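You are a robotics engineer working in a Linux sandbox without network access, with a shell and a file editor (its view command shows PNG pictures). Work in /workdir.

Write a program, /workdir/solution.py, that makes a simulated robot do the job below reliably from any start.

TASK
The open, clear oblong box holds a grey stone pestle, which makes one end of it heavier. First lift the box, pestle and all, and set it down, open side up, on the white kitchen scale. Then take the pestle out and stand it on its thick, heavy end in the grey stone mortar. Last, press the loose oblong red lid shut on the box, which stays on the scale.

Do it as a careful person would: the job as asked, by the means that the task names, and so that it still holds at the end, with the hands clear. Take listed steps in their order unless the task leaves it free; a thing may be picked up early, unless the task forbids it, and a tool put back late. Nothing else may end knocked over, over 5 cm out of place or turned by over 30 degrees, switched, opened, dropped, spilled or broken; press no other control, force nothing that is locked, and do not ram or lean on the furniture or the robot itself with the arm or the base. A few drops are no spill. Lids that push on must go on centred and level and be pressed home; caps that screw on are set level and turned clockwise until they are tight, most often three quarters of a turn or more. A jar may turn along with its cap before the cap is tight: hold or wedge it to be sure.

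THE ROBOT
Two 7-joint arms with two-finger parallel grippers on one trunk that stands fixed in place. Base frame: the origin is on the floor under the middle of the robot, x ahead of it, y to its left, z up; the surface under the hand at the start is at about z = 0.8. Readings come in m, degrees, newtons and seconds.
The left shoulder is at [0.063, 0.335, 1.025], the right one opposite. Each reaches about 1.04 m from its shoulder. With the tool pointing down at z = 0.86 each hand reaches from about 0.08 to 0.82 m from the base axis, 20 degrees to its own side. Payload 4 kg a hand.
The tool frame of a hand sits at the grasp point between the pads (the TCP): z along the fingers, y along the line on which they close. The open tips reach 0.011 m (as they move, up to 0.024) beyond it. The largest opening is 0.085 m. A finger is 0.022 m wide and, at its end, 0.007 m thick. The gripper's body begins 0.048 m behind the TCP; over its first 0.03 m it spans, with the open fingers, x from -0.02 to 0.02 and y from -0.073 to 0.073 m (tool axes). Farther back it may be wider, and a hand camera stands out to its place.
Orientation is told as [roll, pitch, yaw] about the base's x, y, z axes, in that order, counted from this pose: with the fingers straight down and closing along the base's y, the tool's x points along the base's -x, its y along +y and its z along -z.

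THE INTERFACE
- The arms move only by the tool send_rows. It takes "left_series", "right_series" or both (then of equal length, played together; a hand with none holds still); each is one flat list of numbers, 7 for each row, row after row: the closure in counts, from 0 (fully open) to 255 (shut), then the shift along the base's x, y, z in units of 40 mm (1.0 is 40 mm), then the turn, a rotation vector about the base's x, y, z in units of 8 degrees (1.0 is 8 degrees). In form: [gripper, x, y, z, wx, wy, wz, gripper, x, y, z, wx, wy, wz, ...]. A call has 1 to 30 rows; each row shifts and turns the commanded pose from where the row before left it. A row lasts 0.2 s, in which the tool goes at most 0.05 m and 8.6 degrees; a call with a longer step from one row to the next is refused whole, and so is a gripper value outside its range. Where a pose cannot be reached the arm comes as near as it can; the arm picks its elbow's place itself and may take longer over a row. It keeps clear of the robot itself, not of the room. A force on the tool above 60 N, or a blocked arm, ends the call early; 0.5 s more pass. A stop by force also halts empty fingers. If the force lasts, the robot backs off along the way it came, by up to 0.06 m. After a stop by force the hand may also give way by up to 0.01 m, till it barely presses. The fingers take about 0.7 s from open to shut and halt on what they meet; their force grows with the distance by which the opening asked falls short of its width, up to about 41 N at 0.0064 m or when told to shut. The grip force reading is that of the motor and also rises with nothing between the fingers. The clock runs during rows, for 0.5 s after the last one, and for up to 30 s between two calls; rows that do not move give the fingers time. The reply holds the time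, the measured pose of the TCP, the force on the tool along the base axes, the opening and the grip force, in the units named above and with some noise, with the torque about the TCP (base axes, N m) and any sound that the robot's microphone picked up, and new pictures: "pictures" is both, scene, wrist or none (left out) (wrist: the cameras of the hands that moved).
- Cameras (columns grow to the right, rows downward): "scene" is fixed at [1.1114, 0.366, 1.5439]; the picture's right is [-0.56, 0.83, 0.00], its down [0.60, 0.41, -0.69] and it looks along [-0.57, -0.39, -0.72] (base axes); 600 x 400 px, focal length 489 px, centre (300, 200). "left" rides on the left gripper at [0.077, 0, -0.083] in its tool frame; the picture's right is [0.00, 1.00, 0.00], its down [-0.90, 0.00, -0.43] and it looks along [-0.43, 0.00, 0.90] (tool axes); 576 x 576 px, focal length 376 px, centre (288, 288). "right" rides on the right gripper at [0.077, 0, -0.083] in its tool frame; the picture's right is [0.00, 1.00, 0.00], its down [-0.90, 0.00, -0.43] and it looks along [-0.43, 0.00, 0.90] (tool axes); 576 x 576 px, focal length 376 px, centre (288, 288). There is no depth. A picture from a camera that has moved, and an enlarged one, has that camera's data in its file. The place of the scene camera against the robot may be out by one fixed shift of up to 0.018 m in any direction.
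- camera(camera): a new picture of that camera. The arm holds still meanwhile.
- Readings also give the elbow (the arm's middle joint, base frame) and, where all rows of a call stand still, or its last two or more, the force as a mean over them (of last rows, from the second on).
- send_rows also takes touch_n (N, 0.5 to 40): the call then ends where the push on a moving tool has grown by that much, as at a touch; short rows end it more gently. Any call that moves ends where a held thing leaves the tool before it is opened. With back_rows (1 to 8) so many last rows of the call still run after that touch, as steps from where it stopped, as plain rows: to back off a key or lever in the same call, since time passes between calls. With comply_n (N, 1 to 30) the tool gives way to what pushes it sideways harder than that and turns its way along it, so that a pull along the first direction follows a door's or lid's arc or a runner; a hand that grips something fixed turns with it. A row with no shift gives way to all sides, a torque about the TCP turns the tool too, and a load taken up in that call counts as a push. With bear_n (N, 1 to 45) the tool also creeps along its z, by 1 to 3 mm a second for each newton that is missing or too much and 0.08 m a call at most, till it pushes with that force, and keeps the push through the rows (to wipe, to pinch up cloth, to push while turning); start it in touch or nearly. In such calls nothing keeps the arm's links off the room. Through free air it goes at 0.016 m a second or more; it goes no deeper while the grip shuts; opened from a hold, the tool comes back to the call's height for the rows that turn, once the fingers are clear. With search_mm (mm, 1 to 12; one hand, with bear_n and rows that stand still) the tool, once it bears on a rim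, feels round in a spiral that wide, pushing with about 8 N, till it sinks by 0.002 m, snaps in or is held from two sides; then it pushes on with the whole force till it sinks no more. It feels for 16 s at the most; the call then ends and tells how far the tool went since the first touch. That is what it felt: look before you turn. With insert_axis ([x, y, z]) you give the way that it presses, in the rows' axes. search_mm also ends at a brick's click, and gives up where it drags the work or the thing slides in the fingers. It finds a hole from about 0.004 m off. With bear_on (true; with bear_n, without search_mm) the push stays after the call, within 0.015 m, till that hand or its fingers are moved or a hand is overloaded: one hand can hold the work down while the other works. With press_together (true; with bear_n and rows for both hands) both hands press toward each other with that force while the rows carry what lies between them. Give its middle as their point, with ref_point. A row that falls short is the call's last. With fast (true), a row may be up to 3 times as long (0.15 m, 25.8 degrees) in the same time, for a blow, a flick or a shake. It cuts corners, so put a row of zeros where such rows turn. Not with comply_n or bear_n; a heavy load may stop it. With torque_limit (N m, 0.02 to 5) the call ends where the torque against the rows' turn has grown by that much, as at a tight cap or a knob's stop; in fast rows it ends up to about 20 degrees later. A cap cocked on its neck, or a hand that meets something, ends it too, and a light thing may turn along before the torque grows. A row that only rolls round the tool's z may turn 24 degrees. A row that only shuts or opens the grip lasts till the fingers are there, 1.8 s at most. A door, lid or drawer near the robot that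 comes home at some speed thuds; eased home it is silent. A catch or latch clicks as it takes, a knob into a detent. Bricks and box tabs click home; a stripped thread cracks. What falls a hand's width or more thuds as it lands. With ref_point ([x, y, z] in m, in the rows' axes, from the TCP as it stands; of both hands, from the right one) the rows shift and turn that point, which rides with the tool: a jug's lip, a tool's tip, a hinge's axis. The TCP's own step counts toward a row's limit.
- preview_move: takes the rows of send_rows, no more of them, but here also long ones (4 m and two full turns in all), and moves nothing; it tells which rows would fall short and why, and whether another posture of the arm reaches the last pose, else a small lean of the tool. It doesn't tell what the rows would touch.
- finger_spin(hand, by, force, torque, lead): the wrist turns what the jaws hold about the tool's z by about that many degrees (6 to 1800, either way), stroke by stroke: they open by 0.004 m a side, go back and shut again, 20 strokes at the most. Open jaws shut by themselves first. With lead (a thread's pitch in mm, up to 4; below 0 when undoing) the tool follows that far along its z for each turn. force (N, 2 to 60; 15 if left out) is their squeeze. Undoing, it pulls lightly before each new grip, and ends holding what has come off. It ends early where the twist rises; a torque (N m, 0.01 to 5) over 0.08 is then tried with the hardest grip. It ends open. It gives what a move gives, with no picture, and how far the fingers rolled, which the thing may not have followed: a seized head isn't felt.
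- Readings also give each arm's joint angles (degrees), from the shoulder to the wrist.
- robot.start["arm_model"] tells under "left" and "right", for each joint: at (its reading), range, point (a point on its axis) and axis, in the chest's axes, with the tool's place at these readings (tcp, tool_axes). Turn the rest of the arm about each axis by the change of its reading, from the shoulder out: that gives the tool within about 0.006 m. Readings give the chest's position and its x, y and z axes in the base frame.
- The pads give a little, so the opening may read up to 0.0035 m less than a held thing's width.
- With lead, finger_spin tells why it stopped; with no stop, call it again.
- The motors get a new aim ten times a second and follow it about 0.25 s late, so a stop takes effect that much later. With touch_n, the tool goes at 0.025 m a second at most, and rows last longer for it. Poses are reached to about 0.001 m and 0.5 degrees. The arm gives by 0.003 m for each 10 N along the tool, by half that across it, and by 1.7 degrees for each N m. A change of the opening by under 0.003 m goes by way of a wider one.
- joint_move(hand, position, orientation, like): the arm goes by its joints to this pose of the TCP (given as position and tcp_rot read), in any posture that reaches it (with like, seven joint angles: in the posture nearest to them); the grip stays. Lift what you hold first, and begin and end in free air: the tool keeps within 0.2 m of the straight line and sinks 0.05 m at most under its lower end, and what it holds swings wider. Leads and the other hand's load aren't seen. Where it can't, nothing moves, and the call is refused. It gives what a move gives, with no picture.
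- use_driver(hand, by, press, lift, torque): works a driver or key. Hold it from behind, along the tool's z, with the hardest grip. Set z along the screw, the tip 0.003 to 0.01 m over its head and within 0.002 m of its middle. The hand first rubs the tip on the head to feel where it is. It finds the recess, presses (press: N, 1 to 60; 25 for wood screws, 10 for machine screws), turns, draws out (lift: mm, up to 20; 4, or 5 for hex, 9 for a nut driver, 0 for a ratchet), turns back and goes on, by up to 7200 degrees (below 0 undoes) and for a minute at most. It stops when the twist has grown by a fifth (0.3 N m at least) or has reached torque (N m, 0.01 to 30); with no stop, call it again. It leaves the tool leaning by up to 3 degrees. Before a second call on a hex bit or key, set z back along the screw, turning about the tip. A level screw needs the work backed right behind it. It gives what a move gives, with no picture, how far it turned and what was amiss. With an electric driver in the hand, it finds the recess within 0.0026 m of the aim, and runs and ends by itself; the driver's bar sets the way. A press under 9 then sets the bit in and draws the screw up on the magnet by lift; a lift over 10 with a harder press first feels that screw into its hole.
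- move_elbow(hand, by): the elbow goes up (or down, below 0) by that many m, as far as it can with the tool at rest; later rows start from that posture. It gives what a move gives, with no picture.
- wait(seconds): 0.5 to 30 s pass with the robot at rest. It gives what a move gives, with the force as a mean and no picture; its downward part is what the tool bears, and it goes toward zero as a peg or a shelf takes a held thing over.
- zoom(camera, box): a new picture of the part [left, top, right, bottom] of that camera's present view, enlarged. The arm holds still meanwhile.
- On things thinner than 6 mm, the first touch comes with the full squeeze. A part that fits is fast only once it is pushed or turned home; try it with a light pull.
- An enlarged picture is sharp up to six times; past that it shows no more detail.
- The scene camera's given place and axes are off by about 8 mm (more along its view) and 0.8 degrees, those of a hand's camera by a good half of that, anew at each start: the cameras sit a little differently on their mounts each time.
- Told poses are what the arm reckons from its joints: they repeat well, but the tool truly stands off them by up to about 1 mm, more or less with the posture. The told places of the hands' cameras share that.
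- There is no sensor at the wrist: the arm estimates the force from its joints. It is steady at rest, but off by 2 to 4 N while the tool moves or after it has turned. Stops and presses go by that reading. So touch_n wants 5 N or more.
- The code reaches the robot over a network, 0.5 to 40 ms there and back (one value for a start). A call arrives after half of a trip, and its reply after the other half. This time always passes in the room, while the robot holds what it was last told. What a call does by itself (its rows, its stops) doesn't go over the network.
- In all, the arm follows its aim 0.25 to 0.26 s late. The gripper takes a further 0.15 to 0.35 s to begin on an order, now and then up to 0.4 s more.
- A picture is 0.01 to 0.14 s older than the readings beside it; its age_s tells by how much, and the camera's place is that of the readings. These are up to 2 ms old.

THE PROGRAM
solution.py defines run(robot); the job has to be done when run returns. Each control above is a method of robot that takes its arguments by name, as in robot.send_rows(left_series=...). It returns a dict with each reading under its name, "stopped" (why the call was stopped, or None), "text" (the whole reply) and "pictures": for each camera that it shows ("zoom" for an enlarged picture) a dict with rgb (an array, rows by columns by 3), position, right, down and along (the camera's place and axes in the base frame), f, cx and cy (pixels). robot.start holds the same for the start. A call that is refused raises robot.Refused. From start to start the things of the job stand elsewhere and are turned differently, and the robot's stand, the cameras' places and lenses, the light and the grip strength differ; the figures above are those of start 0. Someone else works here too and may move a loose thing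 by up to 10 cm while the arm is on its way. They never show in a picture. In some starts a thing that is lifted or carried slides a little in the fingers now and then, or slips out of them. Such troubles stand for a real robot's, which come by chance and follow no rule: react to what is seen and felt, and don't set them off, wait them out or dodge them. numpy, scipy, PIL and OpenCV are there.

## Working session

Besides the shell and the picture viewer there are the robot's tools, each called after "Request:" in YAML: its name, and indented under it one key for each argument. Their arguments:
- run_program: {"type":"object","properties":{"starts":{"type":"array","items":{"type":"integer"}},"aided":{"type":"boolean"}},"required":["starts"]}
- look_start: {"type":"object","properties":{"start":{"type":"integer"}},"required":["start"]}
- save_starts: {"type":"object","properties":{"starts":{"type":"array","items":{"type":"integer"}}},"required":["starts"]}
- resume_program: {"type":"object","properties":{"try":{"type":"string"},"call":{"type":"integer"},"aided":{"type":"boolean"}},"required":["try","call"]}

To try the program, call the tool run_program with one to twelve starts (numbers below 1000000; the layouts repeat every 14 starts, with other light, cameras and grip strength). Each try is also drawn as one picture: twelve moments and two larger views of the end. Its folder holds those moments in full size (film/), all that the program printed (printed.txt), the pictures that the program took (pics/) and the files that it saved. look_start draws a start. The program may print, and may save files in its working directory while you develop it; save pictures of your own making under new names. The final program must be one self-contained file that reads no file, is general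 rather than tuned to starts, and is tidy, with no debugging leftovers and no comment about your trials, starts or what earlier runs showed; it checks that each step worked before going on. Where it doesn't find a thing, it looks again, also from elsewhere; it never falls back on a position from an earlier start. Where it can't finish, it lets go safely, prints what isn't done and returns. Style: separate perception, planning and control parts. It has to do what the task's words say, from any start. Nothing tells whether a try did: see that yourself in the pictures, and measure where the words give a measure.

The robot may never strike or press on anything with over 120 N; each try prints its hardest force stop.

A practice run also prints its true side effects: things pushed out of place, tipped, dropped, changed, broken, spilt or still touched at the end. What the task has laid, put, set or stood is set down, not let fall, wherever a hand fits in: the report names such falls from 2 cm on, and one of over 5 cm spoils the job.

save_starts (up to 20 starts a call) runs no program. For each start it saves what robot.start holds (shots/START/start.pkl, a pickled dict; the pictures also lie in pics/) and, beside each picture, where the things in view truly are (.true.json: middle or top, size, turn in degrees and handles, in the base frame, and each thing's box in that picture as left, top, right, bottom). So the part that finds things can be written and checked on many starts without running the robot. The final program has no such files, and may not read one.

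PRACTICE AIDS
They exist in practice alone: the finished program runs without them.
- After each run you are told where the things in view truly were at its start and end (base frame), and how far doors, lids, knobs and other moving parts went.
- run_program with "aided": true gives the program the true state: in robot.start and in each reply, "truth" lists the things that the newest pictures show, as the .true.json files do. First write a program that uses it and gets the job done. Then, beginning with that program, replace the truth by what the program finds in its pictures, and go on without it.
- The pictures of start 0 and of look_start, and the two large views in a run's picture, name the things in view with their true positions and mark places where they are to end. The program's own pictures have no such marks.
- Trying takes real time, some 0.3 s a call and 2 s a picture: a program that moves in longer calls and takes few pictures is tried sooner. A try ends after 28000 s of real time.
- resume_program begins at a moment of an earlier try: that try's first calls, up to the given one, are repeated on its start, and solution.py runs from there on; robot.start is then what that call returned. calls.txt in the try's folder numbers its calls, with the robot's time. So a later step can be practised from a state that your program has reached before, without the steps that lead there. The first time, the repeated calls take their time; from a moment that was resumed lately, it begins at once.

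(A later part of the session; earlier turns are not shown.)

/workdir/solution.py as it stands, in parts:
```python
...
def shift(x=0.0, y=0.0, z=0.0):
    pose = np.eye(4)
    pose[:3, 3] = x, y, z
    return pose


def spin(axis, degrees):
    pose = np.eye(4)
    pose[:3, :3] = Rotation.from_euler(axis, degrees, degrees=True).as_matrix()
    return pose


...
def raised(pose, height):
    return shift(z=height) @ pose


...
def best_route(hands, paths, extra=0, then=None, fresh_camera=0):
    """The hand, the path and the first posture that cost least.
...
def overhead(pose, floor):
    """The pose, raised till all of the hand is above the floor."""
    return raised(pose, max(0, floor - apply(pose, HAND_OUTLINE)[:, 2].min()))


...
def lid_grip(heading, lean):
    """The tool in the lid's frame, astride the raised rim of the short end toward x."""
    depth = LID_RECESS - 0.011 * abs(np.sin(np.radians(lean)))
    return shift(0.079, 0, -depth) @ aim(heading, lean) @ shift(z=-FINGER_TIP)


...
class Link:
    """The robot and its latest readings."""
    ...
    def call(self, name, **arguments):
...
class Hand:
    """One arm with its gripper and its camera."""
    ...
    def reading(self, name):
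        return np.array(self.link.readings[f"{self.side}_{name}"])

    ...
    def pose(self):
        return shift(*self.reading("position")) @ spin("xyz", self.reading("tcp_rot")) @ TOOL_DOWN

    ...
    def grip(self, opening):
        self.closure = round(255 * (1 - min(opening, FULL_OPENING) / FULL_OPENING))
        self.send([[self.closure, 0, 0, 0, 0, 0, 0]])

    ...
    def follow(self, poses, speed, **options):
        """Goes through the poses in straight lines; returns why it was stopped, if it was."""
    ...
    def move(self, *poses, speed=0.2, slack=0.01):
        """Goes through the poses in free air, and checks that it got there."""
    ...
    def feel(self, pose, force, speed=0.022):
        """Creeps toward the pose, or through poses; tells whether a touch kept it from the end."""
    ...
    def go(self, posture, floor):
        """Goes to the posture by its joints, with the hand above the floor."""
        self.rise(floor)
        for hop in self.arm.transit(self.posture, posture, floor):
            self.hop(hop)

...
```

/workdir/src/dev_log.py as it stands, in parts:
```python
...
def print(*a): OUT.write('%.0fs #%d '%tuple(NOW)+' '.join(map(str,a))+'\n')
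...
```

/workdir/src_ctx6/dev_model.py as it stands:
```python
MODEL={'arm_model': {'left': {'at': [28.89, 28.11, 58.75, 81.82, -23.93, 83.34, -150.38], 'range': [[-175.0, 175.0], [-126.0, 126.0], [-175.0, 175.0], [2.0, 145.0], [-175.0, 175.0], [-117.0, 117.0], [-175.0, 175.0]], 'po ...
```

View /workdir/tmp/m356.png

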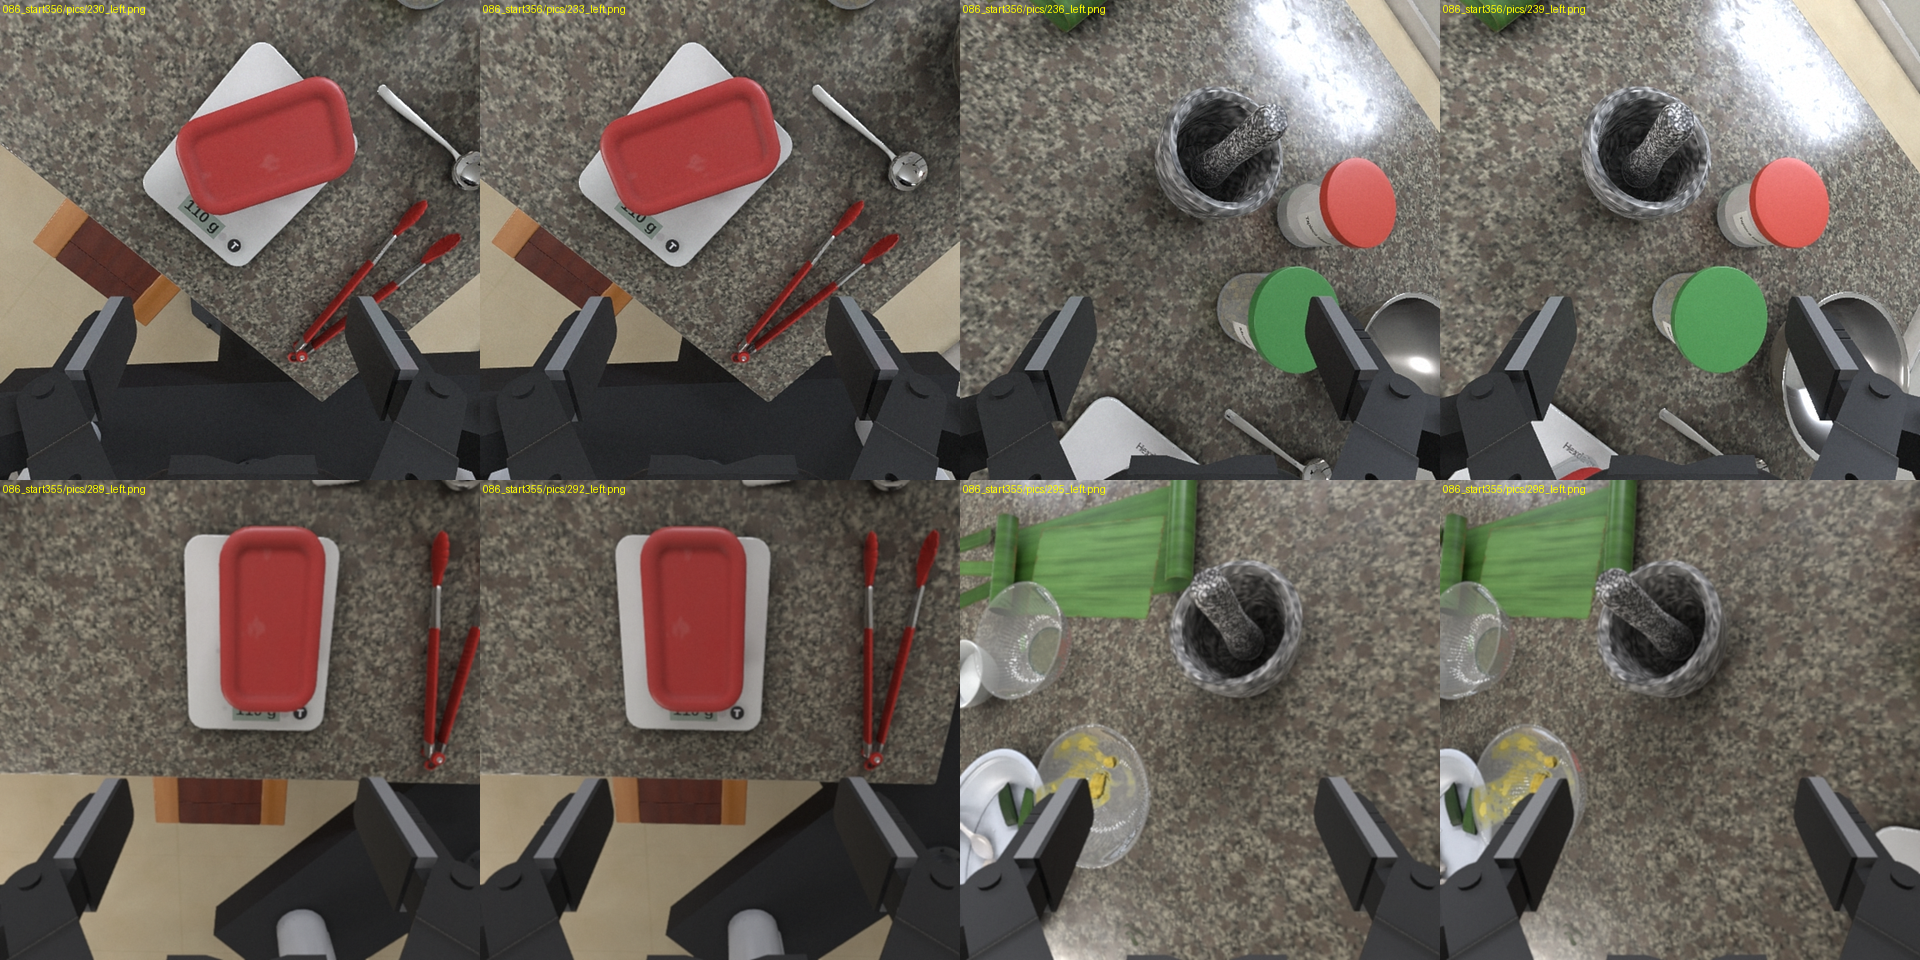

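```bash
cd /workdir; ls src tmp | head -150; cat build.sh; grep -l -i "pull" src/dev* tmp/*.py 2>/dev/null; cat src/dev_t.py | head -60; cat src/dev_model.py | head -60
```

```text
src:
a_common.py
b1_views.py
b2_stereo.py
b3_outlines.py
b4_rim.py
c2_paths.py
c_planning.py
d_control.py
dev_collect.py
dev_log.py
dev_model.py
dev_peek.py
dev_t.py
e1_workplace.py
e2_job.py

tmp:
C204.pkl
a.png
b1_old.py
c1.png
c1.py
c2.py
c3.py
c4.png
c4.py
clouds.pkl
clouds.py
dl.py
dl2.py
e.py
e40.py
e41.py
e42.py
e43.py
e44.py
e45.py
e70.png
ed.py
ends.png
ends_v5.png
final_v1.py
final_v2.py
final_v3.py
final_v4.py
final_v5.py
h1.py
h2.py
h3.py
h4.py
h5.py
h6.py
i1.py
i2.py
i3.py
i4.py
i5.py
i6.py
i7.py
i8.py
i9.py
l1.png
l1.py
l2.png
l2.py
m.png
m0.png
m1.png
m2.png
m356.png
mv.py
o.png
p1.py
p1_204.png
p1_205.png
p1_206.png
p1_207.png
p2.py
p3.png
p3.py
p4.py
p5.pkl
p5.py
p6.py
p7.py
peek.png
q1.py
q2.py
q3.py
r1.py
rim.pkl
rimdata.py
scenes.png
t1.py
t2.py
t3.py
unused.py
v1.py
v10.py
v11.py
v2.py
v3.py
v4.py
v5.py
v6.py
v7.py
v8.py
v9.py
w1.py
w10.py
w11.py
w2.py
w3.py
w4.py
w5.py
w6.py
w7.py
w8.py
w9.py
x.py
#!/bin/sh
cd /workdir; cat src/a_common.py src/b[0-9]*.py src/c_planning.py src/c2_paths.py src/d_control.py src/e[0-9]*.py "$@" > solution.py; python3 -m py_compile solution.py; wc -l solution.py


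def run(robot):
    np.set_printoptions(linewidth=200, precision=4, suppress=True)
    robot.start.update(MODEL)
    link = Link(robot); hand = Hand(link, "left"); hand.closure = 255
    def show(tag, cam="left"):
        r = link.call("camera", camera=cam)
        t = {t["name"]: t for t in r.get("truth") or []}
        print(tag, "w", hand.width, hand.pose[:3, 3], [(t[n]["centre"], t[n]["yaw"], t[n].get("tilt")) for n in ("food box", "pestle", "kitchen scale") if n in t])
    show("start")
    lifted = hand.aimed
    pick = raised(lifted, -0.056)
    for k in range(1, 4):
        hand.move(shift(*(0.027 * k * unit([0.557 - 0.682, 0.051 - 0.261]))) @ lifted, speed=0.15)
        show(k)
    put_back(hand, pick, lifted)
    hand.rise(1.0); show("put back")

MODEL={'arm_model': {'left': {'at': [28.89, 28.11, 58.75, 81.82, -23.93, 83.34, -150.38], 'range': [[-175.0, 175.0], [-126.0, 126.0], [-175.0, 175.0], [2.0, 145.0], [-175.0, 175.0], [-117.0, 117.0], [-175.0, 175.0]], 'point': [[0.06, 0.33, -0.1284], [0.0626, 0.3347, 0.0], [0.1525, 0.2924, 0.1856], [0.2419, 0.2393, 0.3686], [0.4246, 0.3361, 0.3417], [0.5162, 0.3878, 0.3294], [0.5162, 0.3877, 0.1619]], 'axis': [[0.0, 0.0, -1.0], [0.4832, 0.8755, 0.0], [0.4125, -0.2277, 0.882], [-0.4096, 0.8185, 0.4028], [0.8641, 0.4897, -0.1165], [-0.4931, 0.87, 0.0], [-0.0004, -0.0002, -1.0]], 'slides': [False, False, False, False, False, False, False], 'tcp': [0.5161, 0.3876, 0.0199], 'tool_axes': [[-1.0, 0.0013, 0.0004], [0.0013, 1.0, -0.0002], [-0.0004, -0.0002, -1.0]]}, 'right': {'at': [19.1, 21.97, -18.54, 78.54, 6.81, 80.53, 142.48], 'range': [[-175.0, 175.0], [-126.0, 126.0], [-175.0, 175.0], [2.0, 145.0], [-175.0, 175.0], [-117.0, 117.0], [-175.0, 175.0]], 'point': [[0.06, -0.33, -0.1284], [0.0618, -0.3351, 0.0], [0.1382, -0.3154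, 0.1951], [0.2088, -0.2845, 0.391], [0.3682, -0.1542, 0.3577], [0.451, -0.0904, 0.3404], [0.4508, -0.0899, 0.173]], 'axis': [[0.0, 0.0, 1.0], [-0.3272, 0.9449, 0.0], [-0.3535, -0.1224, -0.9274], [-0.589, 0.7994, 0.119], [-0.7825, -0.6008, 0.1633], [-0.6088, 0.7934, 0.0019], [0.0001, -0.0023, 1.0]], 'slides': [False, False, False, False, False, False, False], 'tcp': [0.4508, -0.0895, 0.0309], 'tool_axes': [[-1.0, 0.0003, 0.0001], [0.0003, 1.0, 0.0023], [-0.0001, 0.0023, -1.0]]}}, 'chest position': [-0.0, -0.0, 1.0248], 'chest axes': [[1.0, 0.0002, 0.0], [-0.0002, 1.0, 0.0], [0.0, 0.0, 1.0]]}
```

```bash
cd /workdir; grep -n "^class \|^def \|    def " solution.py | sed -n 60,220p
```

```text
536:def follow_lid(view, guess):
548:def find_scale(views, counter):
563:def rim_stretches(count=28, samples=16):
573:def backdrop(view, scale):
581:def lightening(grey, sigma):
589:def rough_rims(views, centre, reach, scale):
606:def rim_evidence(view, probes, scale):
617:def fit_rim(views, pose, scale):
633:def leanings(pose, scale):
645:def find_box(views, hint, reach, scale):
657:def rim_support(view, poses, scale):
668:def hangs_low(view, tool, grip, scale):
684:def shows_past_lid(view, box, scale):
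709:class Arm:
712:    def __init__(self, start, side):
726:    def forward(self, postures):
742:    def solve(self, goals, postures, rounds, free=np.ones(7)):
757:    def strain(self, postures):
763:    def track(self, paths, postures):
782:    def routes(self, paths, near=None):
804:    def lowest(self, postures):
810:    def transit(self, start, end, floor):
827:def looking_at(target, distance, tool):
835:def best_route(hands, paths, extra=0, then=None, fresh_camera=0):
854:def crowding(paths, obstacles, balls=HAND_BALLS):
865:def overhead(pose, floor):
870:def parking_paths(arm):
876:def calibration_paths(spot):
883:def stereo_paths(target, distance, slant, floor):
898:def box_grip(load, flip, lean):
904:def box_path(box, spot, grip, floor):
917:def pestle_grips(pestle):
924:def pestle_pick_path(pick, floor):
930:def pestle_stand_paths(grip, mortar, floor):
943:def pestle_costs(hands, places, mortar, obstacles, floor):
953:def box_options(hands, box, load, scale, mortar, obstacles, floor):
970:def pan(scale):
975:def lid_grip(heading, lean):
981:def hooking_on(seat, grip):
1000:def lid_path(lid, seat, grip, onto_box, floor):
1010:def lid_options(lid, seats, onto_box, bystanders, box, floor):
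1028:def lid_balls(grip):
1034:def nudge_paths(lid, floor):
1049:def press_paths(lid, floor):
1056:def is_level(pose):
1060:def stands_level(pose, height):
1064:def on_scale(box, scale):
1068:def stands_in(pestle, mortar):
1074:def seated(lid, box):
1086:class Link:
1089:    def __init__(self, robot):
1093:    def call(self, name, **arguments):
1102:class Hand:
1105:    def __init__(self, link, side):
1113:    def reading(self, name):
1117:    def pose(self):
1121:    def posture(self):
1125:    def width(self):
1129:    def handicap(self):
1133:    def send(self, rows, **options):
1137:    def grip(self, opening):
1141:    def rows(self, poses, speed):
1158:    def follow(self, poses, speed, **options):
1169:    def move(self, *poses, speed=0.2, slack=0.01):
1179:    def feel(self, pose, force, speed=0.022):
1188:    def press(self, force):
1197:    def rise(self, floor):
1203:    def go(self, posture, floor):
1209:    def hop(self, posture, splits=2):
1226:    def picture(self):
1230:    def view(self):
1241:class Workplace:
1244:    def __init__(self, robot):
1255:    def floor(self):
1259:    def obstacles(self, *names):
1269:    def park(self, hand):
1274:    def take_up(self, route):
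1283:    def glance(self):
1296:    def check_camera(self, hand):
1317:    def look(self, target, distance, slant=0):
1339:    def recognise(self, name, sight, hint, reach):
1355:    def search(self, name):
1371:    def locate(self, name):
1398:def check_hold(hand, name):
1405:def put_back(hand, pick, lifted, posture=None):
1420:class Job:
1423:    def __init__(self, robot):
1431:    def get_bearings(self):
1437:    def box_onto_scale(self):
1447:    def carry_box(self, box, pestle):
1491:    def pestle_into_mortar(self):
1498:    def carry_pestle(self, pestle, mortar):
1542:    def lid_onto_box(self):
1565:    def carry_lid(self, lid, seats, onto_box):
1603:    def sight_seat(self, hand, station, seat):
1615:    def check_seat(self, hand, seat):
1622:    def nudge(self, lid):
1634:    def shut_box(self):
1646:    def press_lid(self, lid):
1664:    def achieve(self, step, attempts):
1674:    def withdraw(self):
1682:def run(robot):
```

```bash
cd /workdir; sed -n 968,1056p solution.py; sed -n 1086,1240p solution.py; sed -n 1540,1633p solution.py
```

```text
def pan(scale):
    """The middle of the scale's weighing surface, clear of its display and its key."""
    return scale @ shift(0.018)


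def lid_grip(heading, lean):
    """The tool in the lid's frame, astride the raised rim of the short end toward x."""
    depth = LID_RECESS - 0.011 * abs(np.sin(np.radians(lean)))
    return shift(0.079, 0, -depth) @ aim(heading, lean) @ shift(z=-FINGER_TIP)


def hooking_on(seat, grip):
    """The lid's way onto the box, which leaves little play.

    It starts off to one side, where the camera sees the box past the lid. Tilted, the lid then
    hooks its far end over the rim, then one side. It keeps drawing the box along while it comes
    down, so that all of the play is on the side that is still to go on.
    """
    #          along    across   above  roll  pitch
    stages = [(-0.06, -np.copysign(0.05, grip[1, 0]), 0.042, 0, 0),
              (-0.005, -0.0045, 0.042, 8, -7),
              (-0.005, -0.0045, 0.02, 8, -7),
              (0.002, -0.0045, 0.02, 8, -7),
              (0.004, -0.0045, 0.01, 8, 0),
              (0.004, 0.0025, 0.01, 8, 0),
              (0.004, 0.0055, 0.0, 0, 0)]
    return [seat @ shift(along, across, above - LID_SKIRT) @ spin("xy", angles) @ shift(z=LID_SKIRT)
            for along, across, above, *angles in stages]


def lid_path(lid, seat, grip, onto_box, floor):
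    """Over the seat, viewing that, viewing the lid, at it, lifted, the way down, and clear."""
    way = hooking_on(seat, grip) if onto_box else [raised(seat, z) for z in (0.1, 0.04, 0)]
    pick, place = lid @ grip, way[-1] @ grip
    see_place, see_lid = looking_at(way[-1][:3, 3], 0.22, place), looking_at(lid[:3, 3], 0.22, pick)
    lifted = raised(pick, max(way[0][2, 3] - lid[2, 3] - 0.01, 0.035))
    return [overhead(see_place, floor), see_place, see_lid, pick, lifted,
            *(pose @ grip for pose in way), overhead(place, floor)]


def lid_options(lid, seats, onto_box, bystanders, box, floor):
    """Ways to take the lid to one of the seats, as (lid, seat, grip), with their paths and costs.

    The lid and the seat are turned so that x points to the end that is held.
    """
    options, paths, costs = [], [], []
    leans = (0, -10, 10, -20, 20, -30)
    for seat, lean, heading, end, turn in product(seats, leans, (90, 270), (0, 180), (0, 180)):
        start, goal, grip = lid @ spin("z", end), seat @ spin("z", turn), lid_grip(heading, lean)
        path = lid_path(start, goal, grip, onto_box, floor)
        distance, angle = apart(path[4], path[5])
        options.append((start, goal, grip))
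        paths.append(path)
        costs.append(abs(lean) / 15 + abs(lean + 9) / 40 + 2 * distance + angle / 90
                     + crowding([path[4:7]], bystanders, lid_balls(grip))[0])
    return options, paths, costs + crowding(paths, np.vstack([bystanders, box]))


def lid_balls(grip):
    """Balls at the corners of the held lid, in the tool's frame."""
    corners = apply(np.linalg.inv(grip), oblong(0.15, 0.078, 0, -0.015)[::8])
    return np.insert(corners, 3, 0.012, axis=1)


def nudge_paths(lid, floor):
    """Pushes with shut fingers on the side of a cocked lid that hangs low."""
    sides = [lid @ spin("z", turn) @ shift(half + 0.007, 0, -0.012)
             for turn, half in zip((0, 90, 180, 270), (0.0856, 0.049) * 2)]
    edge = min(sides, key=lambda side: side[2, 0])
    level = shift(*edge[:3, 3]) @ spin("z", bearing(edge[:3, 0]))
    paths = []
    for heading in (90, 270):
        for lean in (0, -15, 15):
            start, end = (level @ shift(out) @ aim(heading, lean) @ shift(z=-FINGER_TIP)
                          for out in (0.008, -0.005))
            paths.append([overhead(start, floor), start, end])
    return paths


def press_paths(lid, floor):
    """Down onto the middle of the lid with shut fingers."""
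    spot = shift(*lid[:3, 3]) @ shift(z=FINGER_TIP - LID_RECESS)
    poses = [spot @ aim(heading, 0) for heading in range(0, 360, 45)]
    return [[overhead(pose, floor), pose] for pose in poses]


def is_level(pose):
class Link:
    """The robot and its latest readings."""

    def __init__(self, robot):
        self.robot = robot
        self.readings = dict(robot.start)

    def call(self, name, **arguments):
        try:
            reply = getattr(self.robot, name)(**arguments)
        except self.robot.Refused as refusal:
            raise Trouble(f"{name} was refused: {refusal}") from refusal
        self.readings.update(reply)
        return reply


class Hand:
    """One arm with its gripper and its camera."""

    def __init__(self, link, side):
        self.link, self.side = link, side
        self.arm = Arm(link.robot.start, side)
        self.closure = 0
        self.mount = None
        self.parked = False
        self.aimed = self.pose

    def reading(self, name):
        return np.array(self.link.readings[f"{self.side}_{name}"])

    @property
    def pose(self):
        return shift(*self.reading("position")) @ spin("xyz", self.reading("tcp_rot")) @ TOOL_DOWN

    @property
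    def posture(self):
        return self.reading("joint angles")

    @property
    def width(self):
        return float(self.reading("grip_width"))

    @property
    def handicap(self):
        """What it costs to turn to this hand."""
        return 0.3 * self.parked + 0.3 * (self.mount is None)

    def send(self, rows, **options):
        series = [float(value) for row in rows for value in row]
        return self.link.call("send_rows", **{f"{self.side}_series": series}, **options)

    def grip(self, opening):
        self.closure = round(255 * (1 - min(opening, FULL_OPENING) / FULL_OPENING))
        self.send([[self.closure, 0, 0, 0, 0, 0, 0]])

    def rows(self, poses, speed):
        """Rows through the poses in straight lines, easing into and out of each."""
        rows, start = [], self.aimed
        for end in poses:
            offset, turn = difference(start, end)
            distance, angle = apart(start, end)
            length = max(distance / (0.2 * speed), angle / 8, 1e-6)
            if length > 2:
                count = int(np.ceil(length)) + 1
                shares = np.r_[0.5, np.ones(count - 2), 0.5]
            else:
                shares = np.ones(int(np.ceil(length)))
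            for share in shares / shares.sum():
                rows.append([self.closure, *(share * offset / 0.04), *(share * turn / 8)])
            start = end
        return rows

    def follow(self, poses, speed, **options):
        """Goes through the poses in straight lines; returns why it was stopped, if it was."""
        rows = self.rows(poses, speed)
        for first in range(0, len(rows), 30):
            stopped = self.send(rows[first:first + 30], **options)["stopped"]
            if stopped:
                self.aimed = self.pose
                return stopped
        self.aimed = poses[-1]
        return None

    def move(self, *poses, speed=0.2, slack=0.01):
        """Goes through the poses in free air, and checks that it got there."""
        stopped = self.follow(poses, speed)
        if stopped:
            raise Trouble(f"the {self.side} hand was {stopped}")
        distance, angle = apart(self.pose, poses[-1])
        if distance > slack or angle > 4:
            self.aimed = self.pose
            raise Trouble(f"the {self.side} hand fell {distance:.3f} m, {angle:.0f} degrees short")

    def feel(self, pose, force, speed=0.022):
        """Creeps toward the pose, or through poses; tells whether a touch kept it from the end."""
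        if self.follow(np.reshape(pose, (-1, 4, 4)), speed, touch_n=force):
            return True
        held_back = apart(self.pose, self.aimed)[0] > 0.006
        if held_back:
            self.follow([between(self.aimed, self.pose, 0.6)], speed)
        return held_back

    def press(self, force):
        """Bears down with that force and lifts off; gives the force felt and how far it sank."""
        start = self.pose
        self.send([[self.closure, 0, 0, 0, 0, 0, 0]] * 12, bear_n=force)
        felt, sunk = np.linalg.norm(self.reading("wrist_force")), apart(start, self.pose)[0]
        self.follow([raised(self.aimed, 0.06)], 0.1)
        self.aimed = self.pose
        return felt, sunk

    def rise(self, floor):
        """Goes straight up till all of the hand is above the floor."""
        goal = overhead(self.aimed, floor)
        if apart(goal, self.aimed)[0] > 0.005 and self.follow([goal], 0.15):
            self.move(goal, speed=0.1, slack=0.05)

    def go(self, posture, floor):
        """Goes to the posture by its joints, with the hand above the floor."""
        self.rise(floor)
        for hop in self.arm.transit(self.posture, posture, floor):
            self.hop(hop)

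    def hop(self, posture, splits=2):
        """One move by the joints; if that is refused, two shorter ones."""
        pose = self.arm.forward(posture[None])[0][0]
        angles = Rotation.from_matrix((pose @ TOOL_DOWN)[:3, :3]).as_euler("xyz", degrees=True)
        try:
            reply = self.link.call("joint_move", hand=self.side, position=pose[:3, 3].tolist(),
                                   orientation=angles.tolist(), like=posture.tolist())
        except Trouble:
            if not splits:
                raise
            self.hop((self.posture + posture) / 2, splits - 1)
            self.hop(posture, splits - 1)
        else:
            self.aimed = self.pose if reply["stopped"] else pose
            if reply["stopped"]:
                raise Trouble(f"the {self.side} hand was stopped: {reply['stopped']}")

    def picture(self):
        self.link.call("wait", seconds=0.5)
        return self.link.call("camera", camera=self.side)["pictures"][self.side]

    def view(self):
        return View(self.picture(), self.mount, self.width)


# ======================================================================================
# Looking
# ======================================================================================

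Sight = namedtuple("Sight", "views cloud target time")


        hand.move(hand.aimed @ shift(z=-0.09), speed=0.07, slack=0.03)

    def lid_onto_box(self):
        """A lid that sits cocked on the box is nudged; if that fails, it is taken off again."""
        place = self.place
        lid, box = place.locate("lid"), self.things["box"]
        if seated(lid, box):
            return True
        if level_gap(lid, box) < 0.04 and lid[2, 3] > box[2, 3] - 0.01:
            if not is_level(lid) and self.nudges < 2:
                self.nudges += 1
                self.nudge(lid)
            else:
                spots = [levelled(home, place.counter + LID_HEIGHT) for home in self.homes.values()]
                self.carry_lid(lid, spots, onto_box=False)
            return False
        self.homes.setdefault("lid", lid)
        self.nudges = 0
        box = place.locate("box")
        if on_scale(box, self.things["scale"]):
            self.carry_lid(lid, [raised(box, LID_ON_RIM)], onto_box=True)
        else:
            self.carry_box(box, self.things["pestle"])
        return False

    def carry_lid(self, lid, seats, onto_box):
        """Pinches the lid's raised rim and takes it to a seat, on the box or on the counter."""
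        place = self.place
        if stands_level(lid, place.counter + LID_HEIGHT):
            lid = levelled(lid, place.counter + LID_HEIGHT)
        bystanders, box = place.obstacles("mortar", "pestle"), place.obstacles("box")
        options, paths, costs = lid_options(lid, seats, onto_box, bystanders, box, place.floor)
        route = best_route(place.hands, paths, costs)
        place.check_camera(route.hand)
        hand = place.take_up(route)
        lid, seat, grip = options[route.index]
        see_seat, see_lid = paths[route.index][1:3]

        if onto_box:
            seat = self.sight_seat(hand, see_seat, seat)
        hand.grip(0.024)
        hand.move(see_lid)
        lid = follow_lid(hand.view(), lid)
        if lid is None:
            raise Trouble("the lid is not where it was")
        pick, lifted, near, over, *way = lid_path(lid, seat, grip, onto_box, place.floor)[3:-1]
        hand.move(raised(pick, 0.014))
        hand.feel(raised(pick, -0.002), 6)
        try:
            hand.grip(0)
            check_hold(hand, "lid")
            hand.move(lifted, near)
            if onto_box:
                self.check_seat(hand, seat)
            hand.move(over)
            check_hold(hand, "lid")
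        except SETBACKS:
            put_back(hand, pick, lifted)
            raise
        self.things["lid"] = seat
        hand.feel(way, 10, speed=0.015)
        hand.grip(0.02)

    def sight_seat(self, hand, station, seat):
        """The lid's seat on the box, as the hand that is to carry the lid sees it."""
        views = []
        for step in (-0.015, 0.015):
            hand.move(station @ shift(y=step))
            views.append(hand.view())
        box = find_box(views, raised(seat, -LID_ON_RIM), 0.02, self.things["scale"])
        if box is None or level_gap(box, seat) > 0.01:
            raise Trouble("the box is not where it was")
        self.things["box"] = box
        return raised(like(box, seat), LID_ON_RIM)

    def check_seat(self, hand, seat):
        """A last look at the box. If it doesn't show, that counts only once for the same place."""
        if level_gap(seat, self.doubted) > 0.004:
            if not shows_past_lid(hand.view(), raised(seat, -LID_ON_RIM), self.things["scale"]):
                self.doubted = seat
                raise Trouble("the box no longer shows where the lid is to go")

    def nudge(self, lid):
        """Pushes a cocked lid across, so that its high side drops over the rim."""
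        paths = nudge_paths(lid, self.place.floor)
        route = best_route(self.place.hands, paths, np.resize([0, 0.5, 0.5], len(paths)))
        hand = self.place.take_up(route)
        _, start, end = paths[route.index]
        hand.grip(0)
        hand.move(raised(start, 0.035))
        hand.feel(start, 6)
        hand.follow([end], 0.015)
        hand.move(start)
```

```bash
cd /workdir
cp src/dev_t.py tmp/dev_t_old.py
cat > src/dev_t.py <<'E'


def run(robot):
    np.set_printoptions(linewidth=200, precision=4, suppress=True)
    robot.start.update(MODEL)
    link = Link(robot); hand = Hand(link, "left")
    def show(tag, cam="left"):
        r = link.call("camera", camera=cam)
        t = {t["name"]: t for t in r.get("truth") or []}
        print(tag, "w", hand.width, hand.pose[:3, 3], hand.reading("wrist_force"), [(n, t[n]["centre"], t[n]["yaw"], t[n].get("tilt")) for n in ("food box", "lid") if n in t])
        return t
    t = show("start")
    lid = shift(*t["lid"]["centre"][:2], 0.887) @ spin("z", t["lid"]["yaw"])
    picks = [lid @ spin("z", end) @ lid_grip(h, 0) for end in (0, 180) for h in (90, 270)]
    paths = [[overhead(p, 1.0), p] for p in picks]
    route = best_route([hand], paths)
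    print(route._fields)
    hand.go(route.postures[0] if hasattr(route, "postures") else route.posture, 1.0)
    pick = picks[route.index]
    hand.grip(0.024)
    hand.move(raised(pick, 0.014))
    hand.feel(raised(pick, -0.002), 6)
    hand.grip(0)
    show("pinched")
    for k in (0.01, 0.02, 0.04):
        print(hand.follow([raised(pick, k)], 0.03))
        show(k); show(k, "scene")
E
./build.sh src/dev_model.py src/dev_t.py; sed -n 835,853p solution.py; sed -n 1274,1283p solution.py
```

```text
1721 solution.py
def best_route(hands, paths, extra=0, then=None, fresh_camera=0):
    """The hand, the path and the first posture that cost least.

    `then` holds paths and their costs, one of which the same hand has to take afterwards;
    `fresh_camera` is the cost of a hand whose camera is not checked yet.
    """
    best = Route(np.inf, None, None, None)
    for hand in hands:
        costs, postures, _ = hand.arm.routes(paths, hand.posture)
        costs += extra + hand.handicap + fresh_camera * (hand.mount is None)
        if then:
            costs += (hand.arm.routes(then[0])[0] + then[1]).min()
        if costs.min() < best.cost:
            best = Route(costs.min(), hand, costs.argmin(), postures[costs.argmin()])
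    if best.hand is None:
        raise Trouble("it is out of reach")
    return best


    def take_up(self, route):
        """Gets the other hand out of the way and this one to the start of its route."""
        for other in self.hands:
            if other is not route.hand:
                self.park(other)
        route.hand.parked = False
        route.hand.go(route.posture, self.floor)
        return route.hand

    def glance(self):
```

Request:
resume_program:
  try: "086_start356"
  call: 200
  aided: true

```text
start 356: the program ran to its end; ended at 324 s after 16 calls; force stops 0; side effects: food box/cap is still touched; picture: runs/087_start356/film.png
truly, at the start (base frame, m): food box middle [0.682, 0.19, 0.83], turned -139.0 degrees; kitchen scale pan top [0.557, -0.02, 0.818], turned -135.0 degrees; pestle middle [0.682, 0.188, 0.843], turned -130.0 degrees; tongs middle [0.382, -0.149, 0.815], turned -43.0 degrees; kitchen scale tare button middle [0.445, 0.015, 0.819], slid to -0.0 (shut 0.0, open 0.002); kitchen scale middle [0.544, -0.007, 0.809], turned -135.0 degrees; soup spoon middle [0.569, -0.23, 0.809], turned -131.0 degrees; bean tub lid middle [0.746, -0.201, 0.897], turned -135.0 degrees; bean tub middle [0.746, -0.201, 0.85], turned -135.0 degrees; steel mixing bowl middle [0.658, -0.375, 0.845], turned -135.0 degrees
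truly, at the end (base frame, m): food box middle [0.562, -0.021, 0.888], turned 106.0 degrees; pestle middle [0.904, -0.137, 0.899], turned -38.0 degrees; lid middle [0.562, -0.021, 0.918], turned -74.0 degrees; kitchen scale middle [0.545, -0.007, 0.809], turned -135.0 degrees; kitchen scale tare button middle [0.445, 0.015, 0.819], slid to -0.0 (shut 0.0, open 0.002); tongs middle [0.382, -0.149, 0.815], turned -43.0 degrees; bean tub lid middle [0.746, -0.201, 0.897], turned -135.0 degrees; soup spoon middle [0.569, -0.23, 0.809], turned -131.0 degrees; bean tub middle [0.746, -0.201, 0.85], turned -135.0 degrees; mortar middle [0.912, -0.14, 0.845], turned 31.0 degrees; glass paste bowl middle [0.923, 0.257, 0.832], turned -135.0 degrees
truly, parts that move: kitchen scale tare button slides from 0 (shut) to 2 (open) mm: -0 at the start, -0 to -0 on the way, -0 at the end; top island drawer unit drawer slides from 0 (shut) to 475 (open) mm: 0 at the start, 0 to 0 on the way, 0 at the end; second island drawer unit drawer slides from 0 (shut) to 475 (open) mm: 0 at the start, 0 to 0 on the way, 0 at the end
start w 0.0853 [ 0.4979 -0.0474  1.1008] [ 2.   1.9 -2. ] [('food box', [0.562, -0.022, 0.848], 106.0, 0), ('lid', [0.562, -0.022, 0.879], -74.0, 0)]
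('cost', 'hand', 'index', 'posture')
pinched w 0.0121 [0.5407 0.0532 0.907 ] [1.4 1.7 2.5] [('food box', [0.562, -0.023, 0.848], 106.0, 0), ('lid', [0.563, -0.023, 0.879], -74.0, 0)]
None
0.01 w 0.0121 [0.5402 0.0544 0.9161] [ 0.2  0.1 -1.7] [('food box', [0.562, -0.022, 0.857], 106.0, 0), ('lid', [0.562, -0.021, 0.887], -74.0, 0)]
0.01 w 0.0121 [0.5402 0.0544 0.9161] [ 0.2  0.1 -1.7] [('food box', [0.562, -0.022, 0.857], 106.0, 0), ('lid', [0.562, -0.021, 0.887], -74.0, 0)]
None
0.02 w 0.0121 [0.5397 0.0536 0.9266] [ 0.8 -0.7 -2.2] [('food box', [0.562, -0.022, 0.868], 106.0, 0), ('lid', [0.562, -0.022, 0.898], -74.0, 0)]
0.02 w 0.0121 [0.5397 0.0536 0.9266] [ 0.8 -0.7 -2.2] [('food box', [0.562, -0.022, 0.868], 106.0, 0), ('lid', [0.562, -0.022, 0.898], -74.0, 0)]
None
0.04 w 0.0121 [0.54   0.0543 0.9467] [ 0.8  0.5 -1.3] [('food box', [0.562, -0.021, 0.888], 106.0, 0), ('lid', [0.562, -0.021, 0.918], -74.0, 0)]
0.04 w 0.0121 [0.54   0.0543 0.9467] [ 0.8  0.5 -1.3] [('food box', [0.562, -0.021, 0.888], 106.0, 0), ('lid', [0.562, -0.021, 0.918], -74.0, 0)]
```

```bash
cd /workdir; ./build.sh; cmp solution.py tmp/final_v5.py && echo restored
```

```text
1692 solution.py
restored
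```

```bash
cd /workdir; cmp solution.py runs/086_start361/solution.py && echo "identical to the validated file"; grep -n -i "open(\|pickle\|truth\|imwrite\|\.save\|np\.load\|start [0-9]\|trial\|debug\|MODEL=" solution.py; grep -n "^import\|^from\|print(" solution.py; sed -n 1,22p solution.py; cat runs/08[56]_start*/printed.txt | grep -c "left the tool"; grep -l "left the tool" runs/08[56]_start*/printed.txt
```

```text
identical to the validated file
8:from collections import namedtuple
9:from itertools import product
11:import cv2
12:import numpy as np
13:from scipy import ndimage
14:from scipy.optimize import least_squares
15:from scipy.spatial import KDTree
16:from scipy.spatial.transform import Rotation
1313:                print(f"Checking the {hand.side} camera: {trouble}")
1364:                print(f"Looking for the {name}: {trouble}")
1414:            print(f"Putting back: {trouble}")
1671:                print(f"{step.__name__}: {trouble}")
1679:                print(f"Withdrawing: {trouble}")
1692:    print("Not done: " + "; ".join(step[2] for step in steps) if steps else "The job is done.")
"""Set the box on the scale, stand the pestle in the mortar, press the lid shut.

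The parts: geometry; perception (from pictures to poses); planning (from poses to paths); control
(from paths to calls); looking (takes the pictures and keeps what they showed); the job's steps.

Lengths are in metres and angles in degrees. A pose is a 4 x 4 matrix in the base frame.
"""
from collections import namedtuple
from itertools import product

import cv2
import numpy as np
from scipy import ndimage
from scipy.optimize import least_squares
from scipy.spatial import KDTree
from scipy.spatial.transform import Rotation


class Trouble(Exception):
    """A step did not go as planned; the message says what was seen or felt."""


7
runs/085_start349/printed.txt
runs/085_start350/printed.txt
runs/086_start355/printed.txt
runs/086_start359/printed.txt
runs/086_start361/printed.txt
```

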